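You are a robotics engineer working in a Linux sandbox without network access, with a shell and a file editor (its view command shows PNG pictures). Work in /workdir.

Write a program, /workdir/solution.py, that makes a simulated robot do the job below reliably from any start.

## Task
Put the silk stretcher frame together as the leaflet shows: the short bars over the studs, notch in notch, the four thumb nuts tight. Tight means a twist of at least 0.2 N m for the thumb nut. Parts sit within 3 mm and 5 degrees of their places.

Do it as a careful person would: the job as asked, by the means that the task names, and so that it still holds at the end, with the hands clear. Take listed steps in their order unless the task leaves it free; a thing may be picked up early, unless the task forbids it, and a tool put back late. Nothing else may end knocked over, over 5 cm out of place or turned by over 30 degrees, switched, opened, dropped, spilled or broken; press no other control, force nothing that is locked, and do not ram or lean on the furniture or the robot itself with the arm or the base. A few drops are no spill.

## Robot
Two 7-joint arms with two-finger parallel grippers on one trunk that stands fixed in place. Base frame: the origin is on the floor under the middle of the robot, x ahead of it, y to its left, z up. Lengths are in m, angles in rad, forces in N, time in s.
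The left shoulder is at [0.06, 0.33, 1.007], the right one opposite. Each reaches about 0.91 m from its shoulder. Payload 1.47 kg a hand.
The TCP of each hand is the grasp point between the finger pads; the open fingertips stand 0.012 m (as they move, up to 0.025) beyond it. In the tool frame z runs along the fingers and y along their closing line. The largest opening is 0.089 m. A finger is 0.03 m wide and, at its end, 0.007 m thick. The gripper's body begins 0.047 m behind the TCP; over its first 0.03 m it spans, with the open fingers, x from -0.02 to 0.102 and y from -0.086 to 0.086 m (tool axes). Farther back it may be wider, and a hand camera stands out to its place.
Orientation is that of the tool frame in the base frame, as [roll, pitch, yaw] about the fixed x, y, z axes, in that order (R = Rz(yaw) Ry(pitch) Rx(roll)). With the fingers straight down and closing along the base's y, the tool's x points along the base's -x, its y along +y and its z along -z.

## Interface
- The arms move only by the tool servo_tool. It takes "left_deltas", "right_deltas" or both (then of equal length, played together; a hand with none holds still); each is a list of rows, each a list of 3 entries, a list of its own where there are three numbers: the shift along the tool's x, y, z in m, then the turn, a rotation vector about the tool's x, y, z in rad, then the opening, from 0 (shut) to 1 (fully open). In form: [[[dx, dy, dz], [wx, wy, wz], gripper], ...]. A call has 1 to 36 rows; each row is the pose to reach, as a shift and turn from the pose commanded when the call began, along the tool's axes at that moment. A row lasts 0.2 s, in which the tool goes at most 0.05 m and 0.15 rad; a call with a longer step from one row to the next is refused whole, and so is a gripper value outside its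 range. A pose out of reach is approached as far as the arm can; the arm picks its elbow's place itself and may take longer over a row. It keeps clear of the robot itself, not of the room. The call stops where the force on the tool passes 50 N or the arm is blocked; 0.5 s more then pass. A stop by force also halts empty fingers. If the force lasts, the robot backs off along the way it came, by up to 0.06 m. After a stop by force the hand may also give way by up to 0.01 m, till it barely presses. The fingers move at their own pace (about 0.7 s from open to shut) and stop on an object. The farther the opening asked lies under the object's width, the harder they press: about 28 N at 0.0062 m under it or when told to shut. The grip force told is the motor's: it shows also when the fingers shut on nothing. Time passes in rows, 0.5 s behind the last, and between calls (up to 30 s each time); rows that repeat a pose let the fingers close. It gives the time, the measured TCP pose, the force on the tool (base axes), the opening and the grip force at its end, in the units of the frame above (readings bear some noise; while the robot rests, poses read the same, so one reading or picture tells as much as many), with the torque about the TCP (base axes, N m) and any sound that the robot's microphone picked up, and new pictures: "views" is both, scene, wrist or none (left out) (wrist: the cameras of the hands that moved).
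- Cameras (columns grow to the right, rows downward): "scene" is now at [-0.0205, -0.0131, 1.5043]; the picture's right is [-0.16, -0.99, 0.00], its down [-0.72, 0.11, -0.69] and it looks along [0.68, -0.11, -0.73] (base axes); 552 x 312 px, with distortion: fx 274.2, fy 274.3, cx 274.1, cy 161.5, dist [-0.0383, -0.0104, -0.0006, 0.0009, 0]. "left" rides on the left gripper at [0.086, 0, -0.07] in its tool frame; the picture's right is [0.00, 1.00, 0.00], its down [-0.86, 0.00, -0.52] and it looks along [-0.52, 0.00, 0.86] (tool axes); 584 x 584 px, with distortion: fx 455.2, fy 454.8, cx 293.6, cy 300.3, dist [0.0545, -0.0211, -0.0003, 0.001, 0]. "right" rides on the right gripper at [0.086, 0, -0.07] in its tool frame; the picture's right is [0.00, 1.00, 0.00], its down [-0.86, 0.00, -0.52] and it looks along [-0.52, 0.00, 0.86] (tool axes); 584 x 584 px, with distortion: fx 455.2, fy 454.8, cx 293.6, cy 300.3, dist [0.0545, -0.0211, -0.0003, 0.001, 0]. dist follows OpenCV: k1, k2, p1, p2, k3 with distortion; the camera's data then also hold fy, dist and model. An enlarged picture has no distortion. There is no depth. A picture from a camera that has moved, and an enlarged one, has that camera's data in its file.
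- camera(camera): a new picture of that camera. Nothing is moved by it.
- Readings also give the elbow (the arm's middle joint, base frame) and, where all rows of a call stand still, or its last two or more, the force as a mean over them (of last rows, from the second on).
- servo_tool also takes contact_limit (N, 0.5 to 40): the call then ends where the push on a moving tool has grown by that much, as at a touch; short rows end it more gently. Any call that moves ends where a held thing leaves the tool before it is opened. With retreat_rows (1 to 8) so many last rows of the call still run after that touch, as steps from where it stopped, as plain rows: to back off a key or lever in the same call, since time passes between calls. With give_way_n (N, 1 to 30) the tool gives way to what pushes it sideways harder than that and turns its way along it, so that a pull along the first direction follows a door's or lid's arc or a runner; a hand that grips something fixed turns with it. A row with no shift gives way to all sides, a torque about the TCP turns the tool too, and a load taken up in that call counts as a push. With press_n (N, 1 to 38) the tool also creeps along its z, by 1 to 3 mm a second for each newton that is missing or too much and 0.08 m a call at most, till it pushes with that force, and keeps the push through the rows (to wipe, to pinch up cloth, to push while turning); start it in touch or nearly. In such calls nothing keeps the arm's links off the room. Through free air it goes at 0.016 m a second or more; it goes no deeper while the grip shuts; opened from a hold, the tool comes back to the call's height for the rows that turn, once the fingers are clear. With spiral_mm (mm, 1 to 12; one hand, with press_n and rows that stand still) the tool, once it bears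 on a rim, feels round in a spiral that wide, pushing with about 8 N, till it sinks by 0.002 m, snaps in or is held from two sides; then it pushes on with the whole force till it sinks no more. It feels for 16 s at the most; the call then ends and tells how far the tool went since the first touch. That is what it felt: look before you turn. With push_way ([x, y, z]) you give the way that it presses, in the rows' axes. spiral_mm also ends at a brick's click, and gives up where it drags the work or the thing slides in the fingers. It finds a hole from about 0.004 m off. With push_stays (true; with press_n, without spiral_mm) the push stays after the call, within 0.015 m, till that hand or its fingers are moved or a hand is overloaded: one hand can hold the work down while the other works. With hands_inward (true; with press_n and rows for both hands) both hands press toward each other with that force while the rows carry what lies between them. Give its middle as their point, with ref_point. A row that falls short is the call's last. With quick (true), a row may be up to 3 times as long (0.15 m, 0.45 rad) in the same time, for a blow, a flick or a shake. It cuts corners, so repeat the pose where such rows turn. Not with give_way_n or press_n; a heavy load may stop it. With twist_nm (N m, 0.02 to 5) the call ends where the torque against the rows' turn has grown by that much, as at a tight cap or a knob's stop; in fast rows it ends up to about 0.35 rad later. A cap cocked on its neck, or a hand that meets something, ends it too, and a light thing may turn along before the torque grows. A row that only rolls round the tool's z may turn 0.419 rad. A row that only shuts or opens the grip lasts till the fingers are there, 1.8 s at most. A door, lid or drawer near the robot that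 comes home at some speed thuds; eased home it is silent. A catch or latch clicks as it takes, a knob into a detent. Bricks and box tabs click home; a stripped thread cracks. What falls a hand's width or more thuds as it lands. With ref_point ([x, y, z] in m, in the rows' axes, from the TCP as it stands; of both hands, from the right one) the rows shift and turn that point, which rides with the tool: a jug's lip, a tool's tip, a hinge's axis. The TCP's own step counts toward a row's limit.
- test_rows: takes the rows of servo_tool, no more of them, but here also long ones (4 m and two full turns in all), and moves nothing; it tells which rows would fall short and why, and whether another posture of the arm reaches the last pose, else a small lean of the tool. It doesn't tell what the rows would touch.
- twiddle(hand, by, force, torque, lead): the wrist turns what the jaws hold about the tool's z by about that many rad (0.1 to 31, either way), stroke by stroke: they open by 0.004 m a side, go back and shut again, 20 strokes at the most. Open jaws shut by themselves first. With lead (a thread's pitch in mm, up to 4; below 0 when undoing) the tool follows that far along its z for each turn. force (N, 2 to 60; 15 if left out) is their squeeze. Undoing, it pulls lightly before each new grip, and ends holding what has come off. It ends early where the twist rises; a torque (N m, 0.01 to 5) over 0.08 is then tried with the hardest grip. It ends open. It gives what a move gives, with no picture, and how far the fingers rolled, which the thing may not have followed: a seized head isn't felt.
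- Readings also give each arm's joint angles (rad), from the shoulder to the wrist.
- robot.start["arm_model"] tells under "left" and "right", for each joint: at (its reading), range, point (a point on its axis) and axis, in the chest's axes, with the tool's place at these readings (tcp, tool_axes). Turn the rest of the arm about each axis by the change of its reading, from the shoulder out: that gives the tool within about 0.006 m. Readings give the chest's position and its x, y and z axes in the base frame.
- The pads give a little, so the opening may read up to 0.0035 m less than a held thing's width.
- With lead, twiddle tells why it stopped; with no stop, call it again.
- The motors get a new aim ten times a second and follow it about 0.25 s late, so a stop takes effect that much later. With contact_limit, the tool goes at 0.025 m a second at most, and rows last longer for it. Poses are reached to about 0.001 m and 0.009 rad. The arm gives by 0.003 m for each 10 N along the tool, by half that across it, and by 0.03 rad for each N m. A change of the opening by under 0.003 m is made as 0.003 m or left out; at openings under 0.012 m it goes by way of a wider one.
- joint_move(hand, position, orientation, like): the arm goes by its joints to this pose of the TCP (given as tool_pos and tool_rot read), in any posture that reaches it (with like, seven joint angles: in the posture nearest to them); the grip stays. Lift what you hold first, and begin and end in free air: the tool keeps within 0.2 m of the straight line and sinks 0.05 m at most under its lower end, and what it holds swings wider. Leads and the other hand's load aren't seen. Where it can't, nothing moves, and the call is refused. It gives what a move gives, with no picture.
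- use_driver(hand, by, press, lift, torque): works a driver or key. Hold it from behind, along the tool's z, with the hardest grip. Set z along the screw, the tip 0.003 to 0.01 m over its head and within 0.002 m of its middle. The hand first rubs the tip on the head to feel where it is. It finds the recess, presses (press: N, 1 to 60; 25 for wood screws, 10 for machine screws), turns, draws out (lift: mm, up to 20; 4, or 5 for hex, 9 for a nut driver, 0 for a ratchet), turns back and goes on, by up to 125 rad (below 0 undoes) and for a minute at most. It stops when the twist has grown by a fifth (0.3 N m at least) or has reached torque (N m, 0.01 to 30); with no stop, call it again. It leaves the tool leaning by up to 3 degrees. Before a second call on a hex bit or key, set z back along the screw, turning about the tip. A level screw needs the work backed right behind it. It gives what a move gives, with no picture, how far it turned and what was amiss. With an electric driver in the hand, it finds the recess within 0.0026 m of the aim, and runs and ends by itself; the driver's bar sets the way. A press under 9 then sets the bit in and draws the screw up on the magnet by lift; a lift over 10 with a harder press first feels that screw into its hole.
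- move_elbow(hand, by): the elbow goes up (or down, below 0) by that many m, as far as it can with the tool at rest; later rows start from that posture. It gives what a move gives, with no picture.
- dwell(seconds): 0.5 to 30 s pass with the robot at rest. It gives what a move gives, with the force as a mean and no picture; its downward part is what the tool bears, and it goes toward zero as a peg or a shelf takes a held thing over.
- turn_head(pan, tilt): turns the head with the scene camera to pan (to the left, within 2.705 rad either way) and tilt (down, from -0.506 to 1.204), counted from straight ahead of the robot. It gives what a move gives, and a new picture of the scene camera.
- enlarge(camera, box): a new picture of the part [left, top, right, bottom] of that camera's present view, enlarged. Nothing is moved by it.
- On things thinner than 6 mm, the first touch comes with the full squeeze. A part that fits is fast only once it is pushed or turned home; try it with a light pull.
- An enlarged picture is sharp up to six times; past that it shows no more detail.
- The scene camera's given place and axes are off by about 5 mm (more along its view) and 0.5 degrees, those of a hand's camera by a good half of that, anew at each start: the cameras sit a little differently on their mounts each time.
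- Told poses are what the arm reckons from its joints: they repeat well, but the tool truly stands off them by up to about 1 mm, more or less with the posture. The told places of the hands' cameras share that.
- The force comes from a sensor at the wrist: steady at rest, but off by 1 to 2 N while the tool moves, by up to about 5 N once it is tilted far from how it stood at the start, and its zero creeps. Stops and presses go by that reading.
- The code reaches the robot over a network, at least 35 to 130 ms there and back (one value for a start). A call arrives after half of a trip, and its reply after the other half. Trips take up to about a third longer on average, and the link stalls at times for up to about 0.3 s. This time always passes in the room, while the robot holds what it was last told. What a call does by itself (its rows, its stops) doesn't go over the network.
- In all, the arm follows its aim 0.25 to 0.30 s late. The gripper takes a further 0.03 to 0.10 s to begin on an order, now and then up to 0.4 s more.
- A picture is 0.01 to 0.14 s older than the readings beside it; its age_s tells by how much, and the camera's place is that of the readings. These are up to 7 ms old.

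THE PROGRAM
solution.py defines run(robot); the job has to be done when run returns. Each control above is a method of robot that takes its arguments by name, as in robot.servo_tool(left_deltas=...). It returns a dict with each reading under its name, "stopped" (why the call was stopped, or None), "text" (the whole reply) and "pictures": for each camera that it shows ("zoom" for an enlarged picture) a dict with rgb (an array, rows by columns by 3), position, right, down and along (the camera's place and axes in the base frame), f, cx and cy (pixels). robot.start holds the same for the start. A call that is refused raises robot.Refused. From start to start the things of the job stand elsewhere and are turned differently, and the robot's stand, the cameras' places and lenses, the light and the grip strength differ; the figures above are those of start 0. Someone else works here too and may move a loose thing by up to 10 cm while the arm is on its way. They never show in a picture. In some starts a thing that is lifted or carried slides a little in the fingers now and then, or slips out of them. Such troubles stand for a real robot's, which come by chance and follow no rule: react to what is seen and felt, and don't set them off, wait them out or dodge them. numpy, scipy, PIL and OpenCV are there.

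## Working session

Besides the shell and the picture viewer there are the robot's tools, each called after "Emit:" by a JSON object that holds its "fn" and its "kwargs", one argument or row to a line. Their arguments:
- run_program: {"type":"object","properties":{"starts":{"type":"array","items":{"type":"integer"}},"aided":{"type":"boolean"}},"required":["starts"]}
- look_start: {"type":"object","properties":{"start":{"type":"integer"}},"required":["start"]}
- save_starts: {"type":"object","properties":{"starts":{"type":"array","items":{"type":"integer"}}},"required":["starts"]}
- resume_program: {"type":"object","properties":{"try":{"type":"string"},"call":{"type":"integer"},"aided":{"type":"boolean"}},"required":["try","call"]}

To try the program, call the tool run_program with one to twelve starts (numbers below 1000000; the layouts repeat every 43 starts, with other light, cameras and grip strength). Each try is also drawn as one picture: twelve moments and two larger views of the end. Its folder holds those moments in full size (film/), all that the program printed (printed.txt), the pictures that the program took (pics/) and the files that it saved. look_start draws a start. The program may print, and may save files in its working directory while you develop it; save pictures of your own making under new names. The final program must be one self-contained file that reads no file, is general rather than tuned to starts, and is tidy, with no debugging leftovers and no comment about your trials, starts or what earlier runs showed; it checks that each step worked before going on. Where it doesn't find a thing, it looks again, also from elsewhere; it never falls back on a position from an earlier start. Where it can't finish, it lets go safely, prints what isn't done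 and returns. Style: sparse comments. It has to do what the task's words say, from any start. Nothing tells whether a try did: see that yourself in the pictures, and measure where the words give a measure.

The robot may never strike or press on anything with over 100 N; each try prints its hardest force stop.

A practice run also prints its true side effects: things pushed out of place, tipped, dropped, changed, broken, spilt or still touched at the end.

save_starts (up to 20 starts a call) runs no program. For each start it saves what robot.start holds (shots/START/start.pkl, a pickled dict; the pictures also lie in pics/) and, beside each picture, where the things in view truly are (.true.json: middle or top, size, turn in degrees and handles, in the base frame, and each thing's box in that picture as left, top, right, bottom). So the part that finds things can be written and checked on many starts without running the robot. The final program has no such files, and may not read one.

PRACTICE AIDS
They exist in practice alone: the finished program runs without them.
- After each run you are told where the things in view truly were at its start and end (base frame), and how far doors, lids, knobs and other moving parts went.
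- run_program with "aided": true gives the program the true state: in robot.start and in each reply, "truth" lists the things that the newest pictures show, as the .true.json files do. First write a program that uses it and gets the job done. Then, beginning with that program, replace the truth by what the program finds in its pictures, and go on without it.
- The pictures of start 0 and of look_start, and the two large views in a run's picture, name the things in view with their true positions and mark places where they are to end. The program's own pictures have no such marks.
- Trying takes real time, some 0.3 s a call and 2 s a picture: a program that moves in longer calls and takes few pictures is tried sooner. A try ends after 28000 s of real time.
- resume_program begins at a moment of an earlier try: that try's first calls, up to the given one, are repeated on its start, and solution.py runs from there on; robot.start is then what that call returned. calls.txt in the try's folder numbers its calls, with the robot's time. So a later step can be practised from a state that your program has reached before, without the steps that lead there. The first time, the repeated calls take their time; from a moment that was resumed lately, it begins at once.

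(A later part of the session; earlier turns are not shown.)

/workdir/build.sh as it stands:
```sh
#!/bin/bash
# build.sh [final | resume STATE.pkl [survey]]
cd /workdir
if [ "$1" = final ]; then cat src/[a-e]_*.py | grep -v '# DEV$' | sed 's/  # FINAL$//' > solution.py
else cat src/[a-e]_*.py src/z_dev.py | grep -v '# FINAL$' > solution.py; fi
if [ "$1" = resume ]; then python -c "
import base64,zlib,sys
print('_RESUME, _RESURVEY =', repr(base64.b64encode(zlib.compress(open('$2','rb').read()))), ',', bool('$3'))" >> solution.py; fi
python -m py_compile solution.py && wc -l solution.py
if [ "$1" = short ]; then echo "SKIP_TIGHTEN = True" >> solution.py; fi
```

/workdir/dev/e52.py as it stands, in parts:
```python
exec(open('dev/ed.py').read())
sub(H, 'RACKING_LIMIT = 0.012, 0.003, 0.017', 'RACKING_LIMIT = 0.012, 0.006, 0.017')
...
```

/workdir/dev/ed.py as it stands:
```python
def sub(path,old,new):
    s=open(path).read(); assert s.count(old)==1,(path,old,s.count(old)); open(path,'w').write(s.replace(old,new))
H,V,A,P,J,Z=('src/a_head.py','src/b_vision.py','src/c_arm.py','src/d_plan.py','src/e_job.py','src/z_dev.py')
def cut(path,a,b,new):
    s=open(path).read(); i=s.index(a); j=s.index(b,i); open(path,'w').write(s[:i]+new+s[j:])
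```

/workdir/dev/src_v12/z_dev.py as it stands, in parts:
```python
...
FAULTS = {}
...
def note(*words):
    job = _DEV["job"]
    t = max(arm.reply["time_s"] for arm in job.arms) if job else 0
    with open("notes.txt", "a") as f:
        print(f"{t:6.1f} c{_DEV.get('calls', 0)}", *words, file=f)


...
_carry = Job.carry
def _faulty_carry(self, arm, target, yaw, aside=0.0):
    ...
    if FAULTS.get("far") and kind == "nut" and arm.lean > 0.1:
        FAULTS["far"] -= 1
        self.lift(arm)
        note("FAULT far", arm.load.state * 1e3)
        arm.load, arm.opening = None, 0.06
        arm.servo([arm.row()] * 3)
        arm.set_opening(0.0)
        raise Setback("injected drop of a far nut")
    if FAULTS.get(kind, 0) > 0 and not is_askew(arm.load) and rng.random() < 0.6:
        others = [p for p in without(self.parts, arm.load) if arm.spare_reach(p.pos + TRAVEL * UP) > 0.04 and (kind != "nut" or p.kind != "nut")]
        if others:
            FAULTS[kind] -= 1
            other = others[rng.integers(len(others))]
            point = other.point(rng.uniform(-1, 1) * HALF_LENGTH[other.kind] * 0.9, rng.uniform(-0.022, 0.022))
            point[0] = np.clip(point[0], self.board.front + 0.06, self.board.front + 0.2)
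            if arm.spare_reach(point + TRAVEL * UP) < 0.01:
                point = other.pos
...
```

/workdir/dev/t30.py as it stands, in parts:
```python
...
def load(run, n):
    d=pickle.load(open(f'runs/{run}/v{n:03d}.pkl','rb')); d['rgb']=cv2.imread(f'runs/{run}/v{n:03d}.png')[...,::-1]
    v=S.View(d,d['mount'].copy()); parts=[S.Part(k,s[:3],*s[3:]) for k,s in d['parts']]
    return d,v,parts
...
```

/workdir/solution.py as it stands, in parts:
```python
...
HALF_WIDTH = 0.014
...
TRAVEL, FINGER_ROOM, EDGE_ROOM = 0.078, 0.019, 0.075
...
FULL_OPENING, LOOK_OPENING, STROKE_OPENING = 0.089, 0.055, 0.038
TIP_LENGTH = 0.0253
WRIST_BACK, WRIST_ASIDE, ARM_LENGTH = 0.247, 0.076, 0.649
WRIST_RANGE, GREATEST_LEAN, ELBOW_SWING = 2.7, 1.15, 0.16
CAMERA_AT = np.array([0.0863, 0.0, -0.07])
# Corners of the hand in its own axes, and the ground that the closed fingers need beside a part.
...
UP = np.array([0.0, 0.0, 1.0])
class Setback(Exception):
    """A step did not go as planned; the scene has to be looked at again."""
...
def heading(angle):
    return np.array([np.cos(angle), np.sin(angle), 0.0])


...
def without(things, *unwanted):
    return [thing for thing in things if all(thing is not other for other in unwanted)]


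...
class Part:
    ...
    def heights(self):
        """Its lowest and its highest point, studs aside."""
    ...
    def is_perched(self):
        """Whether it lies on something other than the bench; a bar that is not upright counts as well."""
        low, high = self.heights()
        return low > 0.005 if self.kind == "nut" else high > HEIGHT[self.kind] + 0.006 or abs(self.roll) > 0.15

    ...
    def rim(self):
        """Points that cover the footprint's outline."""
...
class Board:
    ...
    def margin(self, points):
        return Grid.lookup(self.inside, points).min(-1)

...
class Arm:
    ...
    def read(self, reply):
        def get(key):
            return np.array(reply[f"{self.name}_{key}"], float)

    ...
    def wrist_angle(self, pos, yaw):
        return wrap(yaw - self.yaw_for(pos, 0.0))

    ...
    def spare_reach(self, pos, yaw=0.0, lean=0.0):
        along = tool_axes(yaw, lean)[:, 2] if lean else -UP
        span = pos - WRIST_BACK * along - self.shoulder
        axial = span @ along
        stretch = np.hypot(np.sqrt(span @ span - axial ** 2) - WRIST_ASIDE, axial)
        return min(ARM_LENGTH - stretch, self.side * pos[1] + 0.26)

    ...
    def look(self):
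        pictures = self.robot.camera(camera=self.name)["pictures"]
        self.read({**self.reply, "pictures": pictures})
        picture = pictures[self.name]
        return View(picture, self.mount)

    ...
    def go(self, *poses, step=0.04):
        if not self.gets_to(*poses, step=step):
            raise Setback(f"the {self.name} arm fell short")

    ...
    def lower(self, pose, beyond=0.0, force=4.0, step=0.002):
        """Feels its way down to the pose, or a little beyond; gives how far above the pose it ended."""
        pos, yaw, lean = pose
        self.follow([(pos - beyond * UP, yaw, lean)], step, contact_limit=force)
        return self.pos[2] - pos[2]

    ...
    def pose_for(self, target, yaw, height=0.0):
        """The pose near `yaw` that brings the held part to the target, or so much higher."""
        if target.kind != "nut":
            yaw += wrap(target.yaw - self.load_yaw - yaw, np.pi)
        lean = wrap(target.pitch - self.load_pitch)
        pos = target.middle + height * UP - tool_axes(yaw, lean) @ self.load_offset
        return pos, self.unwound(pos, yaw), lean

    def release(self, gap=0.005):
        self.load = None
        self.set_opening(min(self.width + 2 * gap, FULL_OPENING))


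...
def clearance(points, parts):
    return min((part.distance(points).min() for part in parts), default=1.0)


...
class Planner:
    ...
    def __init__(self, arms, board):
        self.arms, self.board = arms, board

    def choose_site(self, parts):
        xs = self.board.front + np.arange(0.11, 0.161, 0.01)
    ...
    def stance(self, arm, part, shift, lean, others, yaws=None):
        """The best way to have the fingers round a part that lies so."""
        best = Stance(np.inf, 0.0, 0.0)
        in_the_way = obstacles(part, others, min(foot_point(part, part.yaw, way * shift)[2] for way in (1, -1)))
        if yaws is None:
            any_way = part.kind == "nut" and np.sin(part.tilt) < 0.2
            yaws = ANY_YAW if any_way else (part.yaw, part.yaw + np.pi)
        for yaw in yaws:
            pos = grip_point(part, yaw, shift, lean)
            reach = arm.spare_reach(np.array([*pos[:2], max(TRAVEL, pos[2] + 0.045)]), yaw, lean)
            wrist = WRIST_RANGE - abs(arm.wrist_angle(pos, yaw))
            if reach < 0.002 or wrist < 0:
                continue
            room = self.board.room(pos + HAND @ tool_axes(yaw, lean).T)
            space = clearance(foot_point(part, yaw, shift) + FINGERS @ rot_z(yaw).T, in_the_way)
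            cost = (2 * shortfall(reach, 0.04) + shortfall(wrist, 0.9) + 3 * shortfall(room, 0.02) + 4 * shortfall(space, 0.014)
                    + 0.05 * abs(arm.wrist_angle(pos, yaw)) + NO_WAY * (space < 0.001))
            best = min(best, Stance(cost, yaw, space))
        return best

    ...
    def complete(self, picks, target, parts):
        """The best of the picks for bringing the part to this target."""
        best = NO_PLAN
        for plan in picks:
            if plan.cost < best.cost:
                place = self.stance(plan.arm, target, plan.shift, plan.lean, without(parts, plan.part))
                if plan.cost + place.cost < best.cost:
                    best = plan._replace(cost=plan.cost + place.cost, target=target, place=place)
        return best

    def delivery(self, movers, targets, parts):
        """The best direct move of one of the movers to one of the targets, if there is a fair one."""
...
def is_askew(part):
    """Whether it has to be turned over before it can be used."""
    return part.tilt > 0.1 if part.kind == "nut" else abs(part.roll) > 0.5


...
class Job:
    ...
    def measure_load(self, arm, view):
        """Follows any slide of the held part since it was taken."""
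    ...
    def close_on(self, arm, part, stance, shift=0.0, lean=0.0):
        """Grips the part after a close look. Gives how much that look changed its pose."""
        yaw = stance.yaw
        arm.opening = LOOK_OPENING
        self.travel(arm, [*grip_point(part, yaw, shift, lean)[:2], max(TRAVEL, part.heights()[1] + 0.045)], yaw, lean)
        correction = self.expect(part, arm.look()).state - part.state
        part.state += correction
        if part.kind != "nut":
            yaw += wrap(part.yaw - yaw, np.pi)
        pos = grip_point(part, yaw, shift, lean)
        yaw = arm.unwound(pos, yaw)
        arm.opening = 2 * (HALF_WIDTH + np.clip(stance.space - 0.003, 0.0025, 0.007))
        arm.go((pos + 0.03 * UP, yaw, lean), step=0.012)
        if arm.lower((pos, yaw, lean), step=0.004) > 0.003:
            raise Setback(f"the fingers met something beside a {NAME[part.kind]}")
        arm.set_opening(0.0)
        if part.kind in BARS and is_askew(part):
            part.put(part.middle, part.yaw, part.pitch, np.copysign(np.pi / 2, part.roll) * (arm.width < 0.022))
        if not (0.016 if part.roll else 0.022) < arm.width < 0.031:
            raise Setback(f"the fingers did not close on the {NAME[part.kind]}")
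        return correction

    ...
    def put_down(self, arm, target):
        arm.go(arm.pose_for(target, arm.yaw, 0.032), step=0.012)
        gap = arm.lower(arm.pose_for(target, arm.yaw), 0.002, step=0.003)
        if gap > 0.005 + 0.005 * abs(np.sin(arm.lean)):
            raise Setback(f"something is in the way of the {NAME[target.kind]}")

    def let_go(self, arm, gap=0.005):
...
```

View /workdir/dev/x.png

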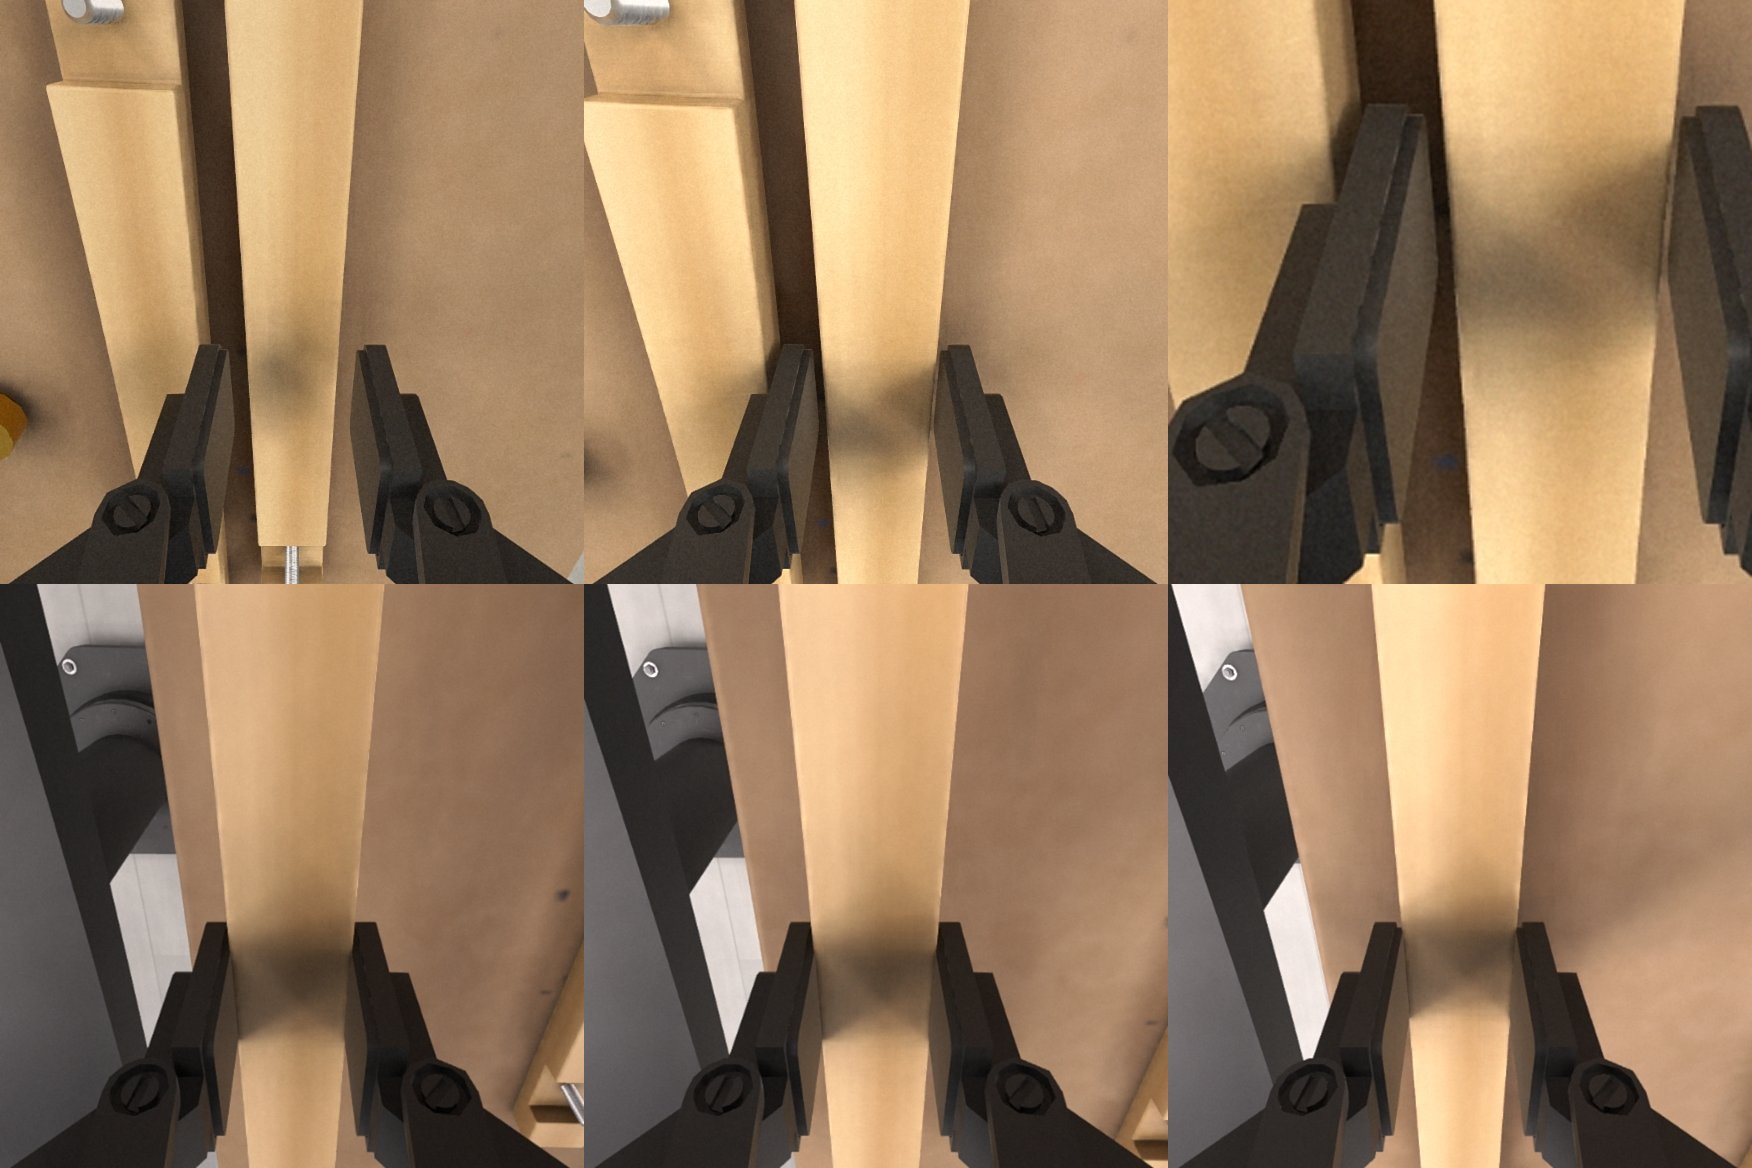

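```bash
cd /workdir && python - <<'E'
exec(open('dev/ed.py').read())
sub(H,'''TIP_LENGTH = 0.0253
''','''TIP_LENGTH = 0.0253
# A rib on a finger's back stands out so far, and passes over a bar while the fingertips are at this height.
RIB, SHALLOW_GRIP = 0.005, 0.009
''')
sub(P,'''        self.arms, self.board = arms, board
''','''        self.arms, self.board = arms, board
        self.least_space = 0.003
''')
sub(P,'''NO_WAY * (space < 0.001))''','''NO_WAY * (space < self.least_space))''')
sub(P,'''                if plan.cost + place.cost < best.cost:
                    best = plan._replace(cost=plan.cost + place.cost, target=target, place=place)
        return best

    def delivery''','''                if plan.cost + place.cost < best.cost and place.space > RIB + 0.002:
                    best = plan._replace(cost=plan.cost + place.cost, target=target, place=place)
        return best

    def delivery''')
sub(J,'''        arm.opening = 2 * (HALF_WIDTH + np.clip(stance.space - 0.003, 0.0025, 0.007))
        arm.go((pos + 0.03 * UP, yaw, lean), step=0.012)
        if arm.lower((pos, yaw, lean), step=0.004) > 0.003:
''','''        play = stance.space - RIB - 0.002
        if play < 0.002 and not is_askew(part):
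            pos[2] = max(pos[2], SHALLOW_GRIP + TIP_LENGTH)
        arm.opening = 2 * (HALF_WIDTH + np.clip(play, 0.0025, 0.007))
        arm.go((pos + 0.03 * UP, yaw, lean), step=0.012)
        if arm.lower((pos, yaw, lean), step=0.004) > 0.003:
            self.planner.least_space = np.clip(stance.space + 0.003, self.planner.least_space, 0.012)
''')
sub(J,'''        gap = arm.lower(arm.pose_for(target, arm.yaw), 0.002, step=0.003)
        note("put", f"{gap * 1e3:.1f}")  # DEV
        if gap > 0.005 + 0.005 * abs(np.sin(arm.lean)):
''','''        gap, limit = arm.lower(arm.pose_for(target, arm.yaw), 0.002, step=0.003), 0.005 + 0.005 * abs(np.sin(arm.lean))
        note("put", f"{gap * 1e3:.1f}")  # DEV
        if gap > limit and not is_askew(arm.load):
            # The part may have slid in the fingers, and so be down already.
            self.measure_load(arm, arm.look())
            gap = arm.load.heights()[0]
            note("put again", f"{gap * 1e3:.1f}")  # DEV
        if gap > limit:
''')
E
./build.sh && echo 'SKIP_TIGHTEN = True' >> solution.py
```

```text
2133 solution.py
```

Emit:
{"fn": "run_program", "kwargs": {
  "starts": [9141,9148,8000]
}}

```text
start 9141: the program ran to its end; ended at 495 s after 271 calls; force stops 0; side effects: none; picture: runs/063_start9141/film.png
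truly, at the start (base frame, m): long frame bar middle [0.563, -0.152, 0.914], turned -93.0 degrees; long frame bar middle [0.49, -0.101, 0.914], turned -99.0 degrees; short frame bar middle [0.423, 0.196, 0.909], turned -79.0 degrees; short frame bar middle [0.507, -0.34, 0.909], turned 5.0 degrees; thumb nut middle [0.416, -0.005, 0.907], turned 100.0 degrees; thumb nut middle [0.476, -0.421, 0.907], turned -11.0 degrees; thumb nut middle [0.594, 0.194, 0.907], turned -129.0 degrees; thumb nut middle [0.391, -0.173, 0.907], turned -115.0 degrees
truly, at the end (base frame, m): long frame bar middle [0.395, 0.181, 0.914], turned -90.0 degrees; long frame bar middle [0.525, 0.181, 0.914], turned -90.0 degrees; short frame bar middle [0.46, 0.296, 0.909], turned 0.0 degrees; short frame bar middle [0.46, 0.067, 0.909], turned 0.0 degrees; thumb nut middle [0.395, 0.296, 0.931], turned -126.0 degrees; thumb nut middle [0.525, 0.066, 0.931], turned -41.0 degrees; thumb nut middle [0.525, 0.296, 0.931], turned -68.0 degrees; thumb nut middle [0.395, 0.066, 0.931], turned 178.0 degrees
Setback: the thumb nut slipped out of the fingers.
Setback: the thumb nut slipped out of the fingers.
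The frame is together and its four thumb nuts are tight.

start 9148: the program ran to its end; ended at 442 s after 246 calls; force stops 0; side effects: none; picture: runs/063_start9148/film.png
truly, at the start (base frame, m): long frame bar middle [0.514, -0.007, 0.914], turned 93.0 degrees; long frame bar middle [0.449, -0.124, 0.914], turned 94.0 degrees; short frame bar middle [0.412, 0.171, 0.909], turned 96.0 degrees; short frame bar middle [0.386, -0.333, 0.909], turned -89.0 degrees; thumb nut middle [0.337, -0.011, 0.907], turned 128.0 degrees; thumb nut middle [0.446, -0.338, 0.907], turned 56.0 degrees; thumb nut middle [0.536, 0.189, 0.907], turned -148.0 degrees; thumb nut middle [0.329, -0.338, 0.907], turned -137.0 degrees; frame leaflet middle [0.699, -0.2, 1.02], turned -90.0 degrees
truly, at the end (base frame, m): long frame bar middle [0.332, 0.211, 0.914], turned 90.0 degrees; long frame bar middle [0.463, 0.21, 0.914], turned 90.0 degrees; short frame bar middle [0.397, 0.326, 0.909], turned 180.0 degrees; short frame bar middle [0.397, 0.095, 0.909], turned 0.0 degrees; thumb nut middle [0.332, 0.096, 0.931], turned 51.0 degrees; thumb nut middle [0.462, 0.095, 0.931], turned 29.0 degrees; thumb nut middle [0.463, 0.325, 0.931], turned -77.0 degrees; thumb nut middle [0.332, 0.326, 0.931], turned -64.0 degrees
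Setback: the thumb nut slipped out of the fingers.
The frame is together and its four thumb nuts are tight.

start 8000: the program ran to its end; ended at 398 s after 233 calls; force stops 0; side effects: none; picture: runs/063_start8000/film.png
truly, at the start (base frame, m): long frame bar middle [0.537, -0.117, 0.914], turned -83.0 degrees; long frame bar middle [0.45, -0.162, 0.914], turned -93.0 degrees; short frame bar middle [0.459, 0.075, 0.909], turned 6.0 degrees; short frame bar middle [0.335, -0.187, 0.909], turned -93.0 degrees; thumb nut middle [0.348, 0.236, 0.907], turned 67.0 degrees; thumb nut middle [0.575, -0.369, 0.907], turned -174.0 degrees; thumb nut middle [0.339, 0.139, 0.907], turned -6.0 degrees; thumb nut middle [0.39, -0.174, 0.907], turned -81.0 degrees; frame leaflet middle [0.699, -0.2, 1.02], turned -90.0 degrees
truly, at the end (base frame, m): long frame bar middle [0.484, -0.119, 0.914], turned -89.0 degrees; long frame bar middle [0.354, -0.119, 0.914], turned -89.0 degrees; short frame bar middle [0.417, -0.004, 0.909], turned 0.0 degrees; short frame bar middle [0.421, -0.234, 0.909], turned -180.0 degrees; thumb nut middle [0.482, -0.004, 0.931], turned -43.0 degrees; thumb nut middle [0.352, -0.004, 0.931], turned -77.0 degrees; thumb nut middle [0.356, -0.234, 0.931], turned -79.0 degrees; thumb nut middle [0.486, -0.234, 0.931], turned 175.0 degrees
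The frame is together and its four thumb nuts are tight.
```

```bash
cd /workdir && python - <<'E'
exec(open('dev/ed.py').read())
sub(Z,'''    if FAULTS.get(kind, 0) > 0''','''    if FAULTS.get("crowd") and not is_askew(arm.load) and not arm.lean > 0.1 and rng.random() < {"long": 0.6, "short": 0.5, "nut": 0.4}[kind]:
        others = without(self.parts, arm.load)
        for _ in range(300):
            other = others[rng.integers(len(others))]
            gap = rng.uniform(0.003, 0.022)
            turn_ = (other.yaw + rng.uniform(-0.03, 0.03)) if other.kind != "nut" else rng.uniform(0, np.pi)
            along = rng.uniform(-0.04, 0.04) * (other.kind != "nut" or kind != "nut")
            point = other.pos * [1, 1, 0] + along * heading(turn_) + rng.choice([-1, 1]) * (0.028 + gap) * heading(turn_ + np.pi / 2)
            spot = Part(kind, point, turn_)
            yaws = [y for y in (turn_, turn_ + np.pi) if abs(arm.wrist_angle(point, y)) < 2.5]
            if (clearance(spot.rim(), others) > 0.002 and self.board.margin(spot.rim()) > 0.025 and arm.spare_reach(point + TRAVEL * UP) > 0.03 and yaws
                    and point[0] < self.board.front + 0.2 and not other.is_perched()):
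                FAULTS["crowd"] -= 1
                _carry(self, arm, spot, yaws[0])
                arm.go(arm.pose_for(spot, arm.yaw, 0.035), step=0.012)
                arm.lower(arm.pose_for(spot, arm.yaw, 0.0165 if gap < 0.012 else 0.008))
                note("FAULT crowd", kind, "beside", other.kind, f"gap {gap * 1e3:.0f}", arm.load.state * 1e3)
                arm.release(0.002)
                raise Setback(f"injected crowding of a {kind} {FAULTS['crowd']}")
    if FAULTS.get(kind, 0) > 0''')
E
ls runs/063_start9141/state_* | sort -V | head -3; ./build.sh resume $(ls runs/063_start9141/state_* | sort -V | head -1) survey && echo 'SKIP_TIGHTEN = True' >> solution.py
```

```text
runs/063_start9141/state_32.pkl
runs/063_start9141/state_112.pkl
runs/063_start9141/state_131.pkl
2153 solution.py
```

Emit:
{"fn": "resume_program", "kwargs": {
  "try": "060_start9141",
  "call": 178
}}

```text
start 9141: the program ran to its end; ended at 690 s after 202 calls; force stops 0; side effects: none; picture: runs/064_start9141/film.png
truly, at the start (base frame, m): long frame bar middle [0.563, -0.152, 0.914], turned -93.0 degrees; long frame bar middle [0.49, -0.101, 0.914], turned -99.0 degrees; short frame bar middle [0.423, 0.196, 0.909], turned -79.0 degrees; short frame bar middle [0.507, -0.34, 0.909], turned 5.0 degrees; thumb nut middle [0.416, -0.005, 0.907], turned 100.0 degrees; thumb nut middle [0.476, -0.421, 0.907], turned -11.0 degrees; thumb nut middle [0.594, 0.194, 0.907], turned -129.0 degrees; thumb nut middle [0.391, -0.173, 0.907], turned -115.0 degrees
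truly, at the end (base frame, m): long frame bar middle [0.4, 0.177, 0.914], turned -90.0 degrees; long frame bar middle [0.529, 0.18, 0.914], turned -90.0 degrees; short frame bar middle [0.465, 0.293, 0.909], turned 1.0 degrees; short frame bar middle [0.464, 0.063, 0.909], turned 1.0 degrees; thumb nut middle [0.4, 0.292, 0.931], turned 113.0 degrees; thumb nut middle [0.4, 0.062, 0.931], turned -33.0 degrees; thumb nut middle [0.53, 0.295, 0.931], turned -68.0 degrees; thumb nut middle [0.529, 0.065, 0.931], turned 169.0 degrees
  return _methods._mean(a, axis=axis, dtype=dtype,
  ret = ret.dtype.type(ret / rcount)
Setback: the long bar slipped out of the fingers.
The frame is together and its four thumb nuts are tight.
```

```bash
cd /workdir && grep -E "take|closed|SETBACK|made out|FAULT|put|SOUND|STOPPED|LOW|inward|SLID|drag" runs/064_start9141/notes.txt | cut -c1-170 | head -14; ./build.sh && echo 'FAULTS = {"crowd": 4}; SKIP_TIGHTEN = True; MAX_SETBACKS = 25' >> solution.py
```

```text
 367.2 c46 made out long [ 527.86  179.45   -0.51 1569.24   -0.53   -6.21] 0.006229730912334873 0.9912280701754386
 375.9 c50 made out short [495.65 375.51  -0.5    2.2   -1.82  22.17] 0.022245352743079202 1.0
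 384.5 c54 made out long [ 484.51  151.19   -0.4  1589.56    0.85  -12.23] 0.012261247146828783 0.9736842105263158
 393.9 c57 take left long [484.4  151.19   0.  ] -> [397.72 179.52   0.  ] cost 1.7 shift 0 lean 0.0 space 0.005
 402.6 c62 closed left long w 28.1 27.8 [0.62 0.28 0.98] [ 0.45  0.   -0.05  2.14 -0.    1.   -1.15]
 404.3 c65 STOPPED stopped in row 6 (left hand): the held thing left the tool; the commanded pose is now the measured one
 405.8 c65 SETBACK the long bar slipped out of the fingers
 437.7 c81 made out long [ 434.08  182.54   -0.31 1576.67   -0.33   -6.76] 0.006763970790592825 0.9912280701754386
 446.5 c83 take left long [434.02 182.54   0.  ] -> [397.36 179.55   0.  ] cost 0.1 shift 0 lean 0.0 space 0.055
 455.2 c88 closed left long w 28.1 28.2 [-0.13 -0.45 -0.03] [ 0.47 -0.18 -0.09  2.35 -0.02  0.97 -1.18]
 463.8 c95 put 0.1
 473.6 c102 take left long [398.51 179.43   0.  ] -> [397.5  179.25   0.  ] cost 0.1 shift 0 lean 0.0 space 0.092
 482.5 c107 closed left long w 28.1 27.3 [0.28 0.39 0.46] [ 0.48 -0.29 -0.07  2.46 -0.02  0.97 -1.14]
 490.4 c113 take left short [495.76 374.72   0.  ] -> [462.93 294.66   0.  ] cost 0.0 shift 0 lean 0.0 space 0.022
2152 solution.py
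```

Emit:
{"fn": "run_program", "kwargs": {
  "starts": [9202,9205,9208,9211,9214,9217,9220,9223]
}}

```text
start 9202: the program ran to its end; ended at 748 s after 400 calls; force stops 0; side effects: none; picture: runs/065_start9202/film.png
truly, at the start (base frame, m): long frame bar middle [0.602, -0.151, 0.914], turned 89.0 degrees; long frame bar middle [0.54, -0.13, 0.914], turned -85.0 degrees; short frame bar middle [0.45, 0.046, 0.909], turned 99.0 degrees; short frame bar middle [0.573, -0.389, 0.909], turned -11.0 degrees; thumb nut middle [0.474, -0.163, 0.907], turned -163.0 degrees; thumb nut middle [0.577, -0.462, 0.907], turned -180.0 degrees; thumb nut middle [0.414, -0.169, 0.907], turned 41.0 degrees; thumb nut middle [0.458, -0.314, 0.907], turned -18.0 degrees
truly, at the end (base frame, m): long frame bar middle [0.454, 0.03, 0.914], turned 89.0 degrees; long frame bar middle [0.584, 0.028, 0.914], turned -91.0 degrees; short frame bar middle [0.521, 0.144, 0.909], turned 179.0 degrees; short frame bar middle [0.518, -0.086, 0.909], turned -1.0 degrees; thumb nut middle [0.456, 0.145, 0.931], turned 167.0 degrees; thumb nut middle [0.453, -0.085, 0.931], turned 150.0 degrees; thumb nut middle [0.586, 0.143, 0.931], turned -3.0 degrees; thumb nut middle [0.583, -0.087, 0.931], turned -84.0 degrees
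Setback: injected crowding of a short 3.
Setback: injected crowding of a short 2.
Setback: injected crowding of a short 1.
Setback: injected crowding of a short 0.
Setback: a short bar is not where it should be.
The frame is together and its four thumb nuts are tight.

start 9205: the program ran to its end; ended at 776 s after 431 calls; force stops 0; side effects: none; picture: runs/065_start9205/film.png
truly, at the start (base frame, m): long frame bar middle [0.658, -0.218, 0.914], turned -85.0 degrees; long frame bar middle [0.587, -0.176, 0.914], turned -89.0 degrees; short frame bar middle [0.517, 0.118, 0.909], turned -75.0 degrees; short frame bar middle [0.641, -0.452, 0.909], turned 22.0 degrees; thumb nut middle [0.493, -0.106, 0.907], turned -16.0 degrees; thumb nut middle [0.496, -0.232, 0.907], turned 80.0 degrees; thumb nut middle [0.667, 0.002, 0.907], turned 70.0 degrees; thumb nut middle [0.485, -0.331, 0.907], turned 133.0 degrees
truly, at the end (base frame, m): long frame bar middle [0.633, 0.0, 0.914], turned -90.0 degrees; long frame bar middle [0.503, 0.002, 0.914], turned 90.0 degrees; short frame bar middle [0.568, 0.116, 0.909], turned -1.0 degrees; short frame bar middle [0.569, -0.114, 0.909], turned -1.0 degrees; thumb nut middle [0.633, 0.115, 0.931], turned -29.0 degrees; thumb nut middle [0.503, 0.117, 0.931], turned 26.0 degrees; thumb nut middle [0.504, -0.113, 0.931], turned 45.0 degrees; thumb nut middle [0.634, -0.115, 0.931], turned 67.0 degrees
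Setback: injected crowding of a nut 3.
Setback: injected crowding of a long 2.
Setback: injected crowding of a long 1.
Setback: injected crowding of a long 0.
Setback: the short bar slipped out of the fingers.
Setback: the short bar slipped out of the fingers.
The frame is together and its four thumb nuts are tight.

start 9208: the program ran to its end; ended at 872 s after 458 calls; force stops 0; side effects: none; picture: runs/065_start9208/film.png
truly, at the start (base frame, m): long frame bar middle [0.544, 0.014, 0.914], turned 87.0 degrees; long frame bar middle [0.466, -0.018, 0.914], turned -92.0 degrees; short frame bar middle [0.396, 0.18, 0.909], turned -92.0 degrees; short frame bar middle [0.467, -0.288, 0.909], turned -14.0 degrees; thumb nut middle [0.389, -0.016, 0.907], turned 67.0 degrees; thumb nut middle [0.379, -0.211, 0.907], turned 178.0 degrees; thumb nut middle [0.516, -0.206, 0.907], turned -5.0 degrees; thumb nut middle [0.354, -0.137, 0.907], turned -21.0 degrees; frame leaflet middle [0.699, -0.1, 1.02], turned -90.0 degrees
truly, at the end (base frame, m): long frame bar middle [0.356, 0.165, 0.914], turned 90.0 degrees; long frame bar middle [0.486, 0.162, 0.914], turned 90.0 degrees; short frame bar middle [0.421, 0.279, 0.909], turned -2.0 degrees; short frame bar middle [0.42, 0.049, 0.909], turned -2.0 degrees; thumb nut middle [0.355, 0.05, 0.931], turned 34.0 degrees; thumb nut middle [0.357, 0.28, 0.931], turned -163.0 degrees; thumb nut middle [0.485, 0.047, 0.931], turned -23.0 degrees; thumb nut middle [0.487, 0.277, 0.931], turned -54.0 degrees
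Setback: injected crowding of a short 3.
Setback: the thumb nut slipped out of the fingers.
Setback: injected crowding of a long 2.
Setback: the long bar slipped out of the fingers.
Setback: injected crowding of a long 1.
Setback: the long bar slipped out of the fingers.
The frame is together and its four thumb nuts are tight.

start 9211: the program ran to its end; ended at 650 s after 355 calls; force stops 0; side effects: none; picture: runs/065_start9211/film.png
truly, at the start (base frame, m): long frame bar middle [0.513, -0.107, 0.914], turned -87.0 degrees; long frame bar middle [0.331, -0.112, 0.914], turned 91.0 degrees; short frame bar middle [0.425, 0.104, 0.909], turned 6.0 degrees; short frame bar middle [0.484, -0.361, 0.909], turned 172.0 degrees; thumb nut middle [0.454, -0.156, 0.907], turned 157.0 degrees; thumb nut middle [0.455, -0.42, 0.907], turned 82.0 degrees; thumb nut middle [0.407, -0.034, 0.907], turned -139.0 degrees; thumb nut middle [0.456, -0.293, 0.907], turned -98.0 degrees; frame leaflet middle [0.699, -0.2, 1.02], turned -90.0 degrees
truly, at the end (base frame, m): long frame bar middle [0.355, 0.15, 0.914], turned 90.0 degrees; long frame bar middle [0.485, 0.151, 0.914], turned 90.0 degrees; short frame bar middle [0.419, 0.265, 0.909], turned 0.0 degrees; short frame bar middle [0.421, 0.036, 0.909], turned -180.0 degrees; thumb nut middle [0.485, 0.266, 0.931], turned 108.0 degrees; thumb nut middle [0.486, 0.036, 0.931], turned 52.0 degrees; thumb nut middle [0.354, 0.265, 0.931], turned -148.0 degrees; thumb nut middle [0.356, 0.035, 0.931], turned -134.0 degrees
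Setback: the short bar slipped out of the fingers.
Setback: the short bar slipped out of the fingers.
Setback: the short bar slipped out of the fingers.
Setback: the short bar slipped out of the fingers.
Setback: injected crowding of a long 1.
Setback: injected crowding of a long 0.
The frame is together and its four thumb nuts are tight.

start 9214: the program ran to its end; ended at 925 s after 470 calls; force stops 0; side effects: none; picture: runs/065_start9214/film.png
truly, at the start (base frame, m): long frame bar middle [0.529, -0.154, 0.914], turned -90.0 degrees; long frame bar middle [0.435, -0.179, 0.914], turned -86.0 degrees; short frame bar middle [0.36, 0.011, 0.909], turned -101.0 degrees; short frame bar middle [0.481, -0.385, 0.909], turned 6.0 degrees; thumb nut middle [0.316, -0.214, 0.907], turned 53.0 degrees; thumb nut middle [0.351, -0.464, 0.907], turned -42.0 degrees; thumb nut middle [0.432, 0.037, 0.907], turned -123.0 degrees; thumb nut middle [0.339, -0.276, 0.907], turned -52.0 degrees
truly, at the end (base frame, m): long frame bar middle [0.492, 0.214, 0.914], turned -93.0 degrees; long frame bar middle [0.362, 0.216, 0.914], turned -93.0 degrees; short frame bar middle [0.434, 0.33, 0.909], turned -1.0 degrees; short frame bar middle [0.421, 0.1, 0.909], turned -1.0 degrees; thumb nut middle [0.499, 0.329, 0.931], turned 140.0 degrees; thumb nut middle [0.356, 0.101, 0.931], turned -45.0 degrees; thumb nut middle [0.369, 0.331, 0.931], turned -10.0 degrees; thumb nut middle [0.486, 0.099, 0.931], turned -109.0 degrees
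Setback: a short bar is not where it should be.
Setback: injected crowding of a short 3.
Setback: injected crowding of a long 2.
Setback: injected crowding of a long 1.
Setback: injected crowding of a long 0.
Setback: the thumb nut slipped out of the fingers.
Setback: the thumb nut slipped out of the fingers.
Setback: the thumb nut slipped out of the fingers.
Setback: a thumb nut is not where it should be.
The frame is together and its four thumb nuts are tight.

start 9217: the program ran to its end; ended at 693 s after 362 calls; force stops 0; side effects: none; picture: runs/065_start9217/film.png
truly, at the start (base frame, m): long frame bar middle [0.673, -0.054, 0.914], turned -83.0 degrees; long frame bar middle [0.565, -0.062, 0.914], turned -92.0 degrees; short frame bar middle [0.565, 0.157, 0.909], turned -3.0 degrees; short frame bar middle [0.494, -0.181, 0.909], turned -90.0 degrees; thumb nut middle [0.679, 0.268, 0.907], turned 113.0 degrees; thumb nut middle [0.525, -0.32, 0.907], turned 141.0 degrees; thumb nut middle [0.702, 0.212, 0.907], turned -93.0 degrees; thumb nut middle [0.603, -0.29, 0.907], turned -76.0 degrees
truly, at the end (base frame, m): long frame bar middle [0.637, -0.037, 0.914], turned -91.0 degrees; long frame bar middle [0.507, -0.036, 0.914], turned -91.0 degrees; short frame bar middle [0.574, 0.078, 0.909], turned 0.0 degrees; short frame bar middle [0.569, -0.151, 0.909], turned 0.0 degrees; thumb nut middle [0.639, 0.078, 0.931], turned 93.0 degrees; thumb nut middle [0.635, -0.152, 0.931], turned 74.0 degrees; thumb nut middle [0.504, -0.151, 0.931], turned -21.0 degrees; thumb nut middle [0.509, 0.079, 0.931], turned -111.0 degrees
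Setback: a short bar is not where it should be.
Setback: injected crowding of a long 3.
Setback: injected crowding of a long 2.
Setback: injected crowding of a long 1.
Setback: injected crowding of a short 0.
The frame is together and its four thumb nuts are tight.

start 9220: the program ran to its end; ended at 661 s after 354 calls; force stops 0; side effects: none; picture: runs/065_start9220/film.png
truly, at the start (base frame, m): long frame bar middle [0.651, -0.037, 0.914], turned -93.0 degrees; long frame bar middle [0.574, -0.054, 0.914], turned -93.0 degrees; short frame bar middle [0.518, 0.029, 0.909], turned -87.0 degrees; short frame bar middle [0.57, -0.247, 0.909], turned 0.0 degrees; thumb nut middle [0.545, 0.247, 0.907], turned 104.0 degrees; thumb nut middle [0.485, -0.347, 0.907], turned 133.0 degrees; thumb nut middle [0.552, 0.17, 0.907], turned -126.0 degrees; thumb nut middle [0.668, -0.332, 0.907], turned 174.0 degrees
truly, at the end (base frame, m): long frame bar middle [0.506, -0.02, 0.914], turned -90.0 degrees; long frame bar middle [0.636, -0.02, 0.914], turned -90.0 degrees; short frame bar middle [0.571, 0.095, 0.909], turned -1.0 degrees; short frame bar middle [0.57, -0.135, 0.909], turned 0.0 degrees; thumb nut middle [0.636, 0.095, 0.931], turned 2.0 degrees; thumb nut middle [0.506, 0.095, 0.931], turned 91.0 degrees; thumb nut middle [0.505, -0.135, 0.931], turned -108.0 degrees; thumb nut middle [0.636, -0.135, 0.931], turned 107.0 degrees
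Setback: injected crowding of a long 3.
Setback: a long bar is not where it should be.
Setback: injected crowding of a long 2.
Setback: injected crowding of a long 1.
Setback: injected crowding of a nut 0.
The frame is together and its four thumb nuts are tight.

start 9223: the program ran to its end; ended at 669 s after 329 calls; force stops 0; side effects: none; picture: runs/065_start9223/film.png
truly, at the start (base frame, m): long frame bar middle [0.622, -0.008, 0.914], turned 94.0 degrees; long frame bar middle [0.561, -0.092, 0.914], turned -89.0 degrees; short frame bar middle [0.52, 0.296, 0.909], turned -92.0 degrees; short frame bar middle [0.469, -0.121, 0.909], turned -114.0 degrees; thumb nut middle [0.654, 0.242, 0.907], turned 108.0 degrees; thumb nut middle [0.434, -0.269, 0.907], turned -9.0 degrees; thumb nut middle [0.558, 0.139, 0.907], turned -15.0 degrees; thumb nut middle [0.537, -0.277, 0.907], turned -157.0 degrees
truly, at the end (base frame, m): long frame bar middle [0.583, -0.053, 0.914], turned -91.0 degrees; long frame bar middle [0.454, -0.05, 0.914], turned 89.0 degrees; short frame bar middle [0.517, -0.166, 0.909], turned -1.0 degrees; short frame bar middle [0.52, 0.063, 0.909], turned -1.0 degrees; thumb nut middle [0.452, -0.165, 0.931], turned 164.0 degrees; thumb nut middle [0.582, -0.168, 0.931], turned -92.0 degrees; thumb nut middle [0.585, 0.062, 0.931], turned -114.0 degrees; thumb nut middle [0.455, 0.065, 0.931], turned 162.0 degrees
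Setback: injected crowding of a long 3.
Setback: injected crowding of a long 2.
Setback: injected crowding of a long 1.
Setback: injected crowding of a long 0.
The frame is together and its four thumb nuts are tight.
```

```bash
cd /workdir; for f in runs/065_*/notes.txt; do echo == $f; grep -E -A400 "FAULT crowd" $f | grep -E "FAULT|drag|put again|take.*space (-|0.00|0.01[01])|STOPPED|SOUND" | cut -c1-140 | head -14; done | head -90; python - <<'E'
import glob, collections
c=collections.Counter(); tot=collections.Counter()
for f in glob.glob('runs/0[3-6]*/printed.txt'):
    L=[l.strip() for l in open(f) if 'slipped' in l]
    k=collections.Counter(L)
    c[max(k.values(),default=0)]+=1; tot[len(L)]+=1
print(sorted(c.items())); print(sorted(tot.items()))
E
```

```text
== runs/065_start9202/notes.txt
  94.5 c48 FAULT crowd short beside long gap 10 [ 501.03 -137.44   16.75 4787.13   -2.      0.  ]
 132.8 c67 take right nut [ 473.18 -161.92    0.  ] -> [ 438. -225.    0.] cost 5.8 shift 0.006 lean 0.0 space 0.004
 165.5 c84 drag right short [ 499.61 -136.82    0.  ] [-0.5  -0.87  0.  ]
 172.0 c87 dragged [-16.08 -28.86  -0.72]
 201.9 c103 FAULT crowd short beside long gap 3 [ 506.75 -123.2    16.72 4791.16   -2.      0.  ]
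 255.2 c127 drag left short [ 506.43 -123.22    0.  ] [-0.87  0.5   0.  ]
 261.8 c130 dragged [-29.14  16.54  -1.39]
 287.8 c146 FAULT crowd short beside long gap 10 [ 501.22 -127.8    15.99 4806.1    -0.      0.  ]
 335.9 c167 drag left short [ 501.14 -127.41    0.  ] [-0.71  0.71  0.  ]
 342.4 c170 dragged [-23.45  23.21  -1.59]
 367.6 c186 FAULT crowd short beside long gap 5 [ 503.26 -100.26   16.61 4805.38   -0.      0.  ]
 414.3 c207 drag left short [ 503.78 -100.65    0.  ] [-0.97  0.26  0.  ]
 420.8 c210 dragged [-32.81   7.97  -1.28]
== runs/065_start9205/notes.txt
  96.4 c49 FAULT crowd nut beside short gap 7 [ 492.9    75.11   16.27 4988.56    0.      0.  ]
 220.4 c124 FAULT crowd long beside nut gap 12 [ 534.23 -217.35   16.62 1630.89   -1.      0.  ]
 289.8 c160 FAULT crowd long beside long gap 21 [ 585.04 -252.94    7.79 4748.66    2.      0.  ]
 322.5 c177 take right long [ 584.52 -252.72    0.  ] -> [633.   0.   0.] cost 0.8 shift 0 lean 0.0 space 0.010
 340.2 c188 FAULT crowd long beside long gap 9 [ 572.22 -222.58   16.49 4763.42    2.      0.  ]
 381.9 c208 drag right long [ 534.44 -217.5     0.  ] [-0. -1.  0.]
 388.3 c211 dragged [  1.44 -35.15  -1.11]
 398.0 c217 drag right long [ 571.99 -222.61    0.  ] [1. 0. 0.]
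 404.2 c220 dragged [35.39  0.77 -0.82]
 475.3 c265 STOPPED stopped in row 5 (right hand): the held thing left the tool; the commanded pose is now the measured one
 536.1 c294 STOPPED stopped in row 6 (right hand): the held thing left the tool; the commanded pose is now the measured one
== runs/065_start9208/notes.txt
  95.1 c47 FAULT crowd short beside long gap 11 [ 426.69   -6.4    16.66 1511.41   -4.      0.  ]
 143.2 c69 drag left short [426.9   -6.75   0.  ] [0. 1. 0.]
 149.7 c72 dragged [ 0.76 32.96 -1.98]
 165.1 c79 drag right short [427.28  26.46   0.  ] [0. 1. 0.]
 171.5 c82 dragged [ 1.12 34.55 -1.05]
 174.2 c84 take right nut [388.71 -16.1    0.  ] -> [370. -60.   0.] cost 1.2 shift 0 lean 0.0 space 0.007
 186.8 c93 STOPPED stopped in row 11 (right hand): the held thing left the tool; the commanded pose is now the measured one
 226.5 c109 take right long [464.8  -17.36   0.  ] -> [370. 180.   0.] cost 3.4 shift 0.04 lean 0.0 space 0.004
 253.9 c121 FAULT crowd long beside short gap 19 [ 475.76   94.36    8.12 1543.1    -2.      0.  ]
 287.5 c139 take left short [427.41  62.22   0.  ] -> [445. 375.   0.] cost 2.0 shift 0 lean 0.0 space 0.009
 324.6 c161 STOPPED stopped in row 9 (left hand): the held thing left the tool; the commanded pose is now the measured one
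 393.9 c194 FAULT crowd long beside long gap 19 [ 393.23  180.25    8.79 1565.01   -5.      0.  ]
 428.4 c211 take left long [345.02 177.85   0.  ] -> [485. 170.   0.] cost 0.4 shift 0 lean 0.0 space 0.010
 441.5 c219 STOPPED stopped in row 5 (left hand): the held thing left the tool; the commanded pose is now the measured one
== runs/065_start9211/notes.txt
 300.1 c155 FAULT crowd long beside short gap 21 [ 351.98 -192.06    7.81 4685.53    0.      0.  ]
 361.0 c185 FAULT crowd long beside nut gap 7 [ 488.6  -128.88   16.4  1698.86   -0.      0.  ]
 431.9 c221 take right long [ 353.87 -191.19    0.  ] -> [485.5  151.38   0.  ] cost 1.0 shift 0 lean 0.0 space 0.008
== runs/065_start9214/notes.txt
 135.9 c64 FAULT crowd short beside long gap 19 [ 389.18 -194.83    8.32 1665.04   -2.      0.  ]
 183.7 c92 FAULT crowd long beside long gap 10 [ 470.2  -158.74   16.84 4792.56   -1.4     0.  ]
 234.5 c113 drag left long [ 435.57 -179.46    0.  ] [-0. -1.  0.]
 241.2 c116 dragged [  1.46 -34.6   -0.47]
 256.9 c123 drag right long [ 433.66 -213.1     0.  ] [-0.26  0.97  0.  ]
 263.7 c126 dragged [-8.13 33.34 -1.69]
 266.4 c128 take left long [ 471.37 -158.34    0.  ] -> [485. 220.   0.] cost 0.8 shift 0 lean 0.0 space 0.009
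 290.1 c142 FAULT crowd long beside nut gap 12 [ 388.37   23.05   16.2  1265.17   -3.      0.  ]
 348.1 c171 FAULT crowd long beside nut gap 15 [ 466.9    82.67    7.99 1817.1     5.      0.  ]
 416.9 c205 drag right long [ 425.48 -181.02    0.  ] [1. 0. 0.]
 423.5 c208 dragged [35.38  0.14 -1.87]
 613.4 c322 STOPPED stopped in row 5 (left hand): the held thing left the tool; the commanded pose is now the measured one
 673.6 c348 STOPPED stopped in row 11 (left hand): the held thing left the tool; the commanded pose is now the measured one
 769.9 c395 STOPPED stopped in row 16 (left hand): the held thing left the tool; the commanded pose is now the measured one
== runs/065_start9217/notes.txt
 191.6 c99 FAULT crowd long beside long gap 14 [ 592.63  -23.67    7.78 4692.98    0.      0.  ]
 235.3 c119 take right long [592.63 -23.85   0.  ] -> [505.41 -36.82   0.  ] cost 2.1 shift 0 lean 0.0 space 0.004
 251.5 c130 FAULT crowd long beside long gap 5 [ 602.92  -33.86   16.8  4703.56   -0.      0.  ]
 296.7 c150 drag right long [603.01 -34.39   0.  ] [-0.97 -0.26  0.  ]
 303.4 c153 dragged [-32.85  -7.83  -1.08]
 327.2 c170 FAULT crowd long beside long gap 13 [ 594.44  -38.35    7.59 4693.81   -1.      0.  ]
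 371.4 c190 take right long [594.48 -39.15   0.  ] -> [507.34 -36.41   0.  ] cost 2.1 shift 0 lean 0.0 space 0.004
 420.4 c219 FAULT crowd short beside short gap 20 [ 610.34  325.82    7.6  1567.18    1.      0.  ]
 473.0 c243 take left short [610.78 326.71   0.  ] -> [573.27  77.54   0.  ] cost 0.5 shift 0 lean 0.0 space 0.010
== runs/065_start9220/notes.txt
 127.1 c65 FAULT crowd long beside long gap 7 [ 537.96  -58.89   16.44 1507.53   -1.02    0.  ]
 184.0 c90 drag left long [539.49 -58.99   0.  ] [-0.97  0.26  0.  ]
 190.6 c93 dragged [-32.58   7.93  -1.87]
 263.2 c128 FAULT crowd long beside long gap 16 [ 532.06  -16.25    8.21 1496.71   -2.      0.  ]
 302.9 c146 take right long [573.88 -54.83   0.  ] -> [633. -20.   0.] cost 1.4 shift 0 lean 0.0 space 0.006
 345.7 c172 FAULT crowd long beside long gap 13 [ 592.58    7.86    7.82 4701.33   -5.      0.  ]
 381.1 c191 take left long [594.03   8.68   0.  ] -> [506.31 -19.38   0.  ] cost 2.2 shift 0 lean 0.0 space 0.004
 515.5 c273 FAULT crowd nut beside long gap 11 [ 598.13    1.19   16.68 4674.6    -2.      0.  ]
 625.4 c333 take left nut [598.48   0.92   0.  ] -> [ 504.34 -133.72   23.5 ] cost 0.8 shift 0 lean 0.0 space 0.008
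== runs/065_start9223/notes.txt
 132.8 c61 FAULT crowd long beside nut gap 20 [ 505.32  139.62    8.39 2078.97    2.      0.  ]
 224.9 c107 FAULT crowd long beside long gap 15 [ 496.6   -22.97    8.32 1567.65   -2.      0.  ]
 279.6 c129 take right long [496.66 -22.02   0.  ] -> [582.76 -50.29   0.  ] cost 1.6 shift 0 lean 0.0 space 0.005
 303.5 c141 FAULT crowd long beside long gap 13 [ 493.83  -71.03    7.81 1585.29    3.      0.  ]
 354.7 c162 take right long [493.9  -69.65   0.  ] -> [583.16 -50.62   0.  ] cost 3.1 shift 0.02 lean 0.0 space 0.003
 378.8 c174 FAULT crowd long beside long gap 20 [ 500.82  -21.7     7.56 1590.69    3.      0.  ]
 430.5 c195 take right long [501.61 -20.96   0.  ] -> [583.45 -50.55   0.  ] cost 0.6 shift 0 lean 0.0 space 0.009
[(0, 110), (1, 37), (2, 35), (3, 11), (4, 2), (5, 3)]
[(0, 110), (1, 26), (2, 28), (3, 17), (4, 11), (5, 4), (6, 1), (7, 1)]
```

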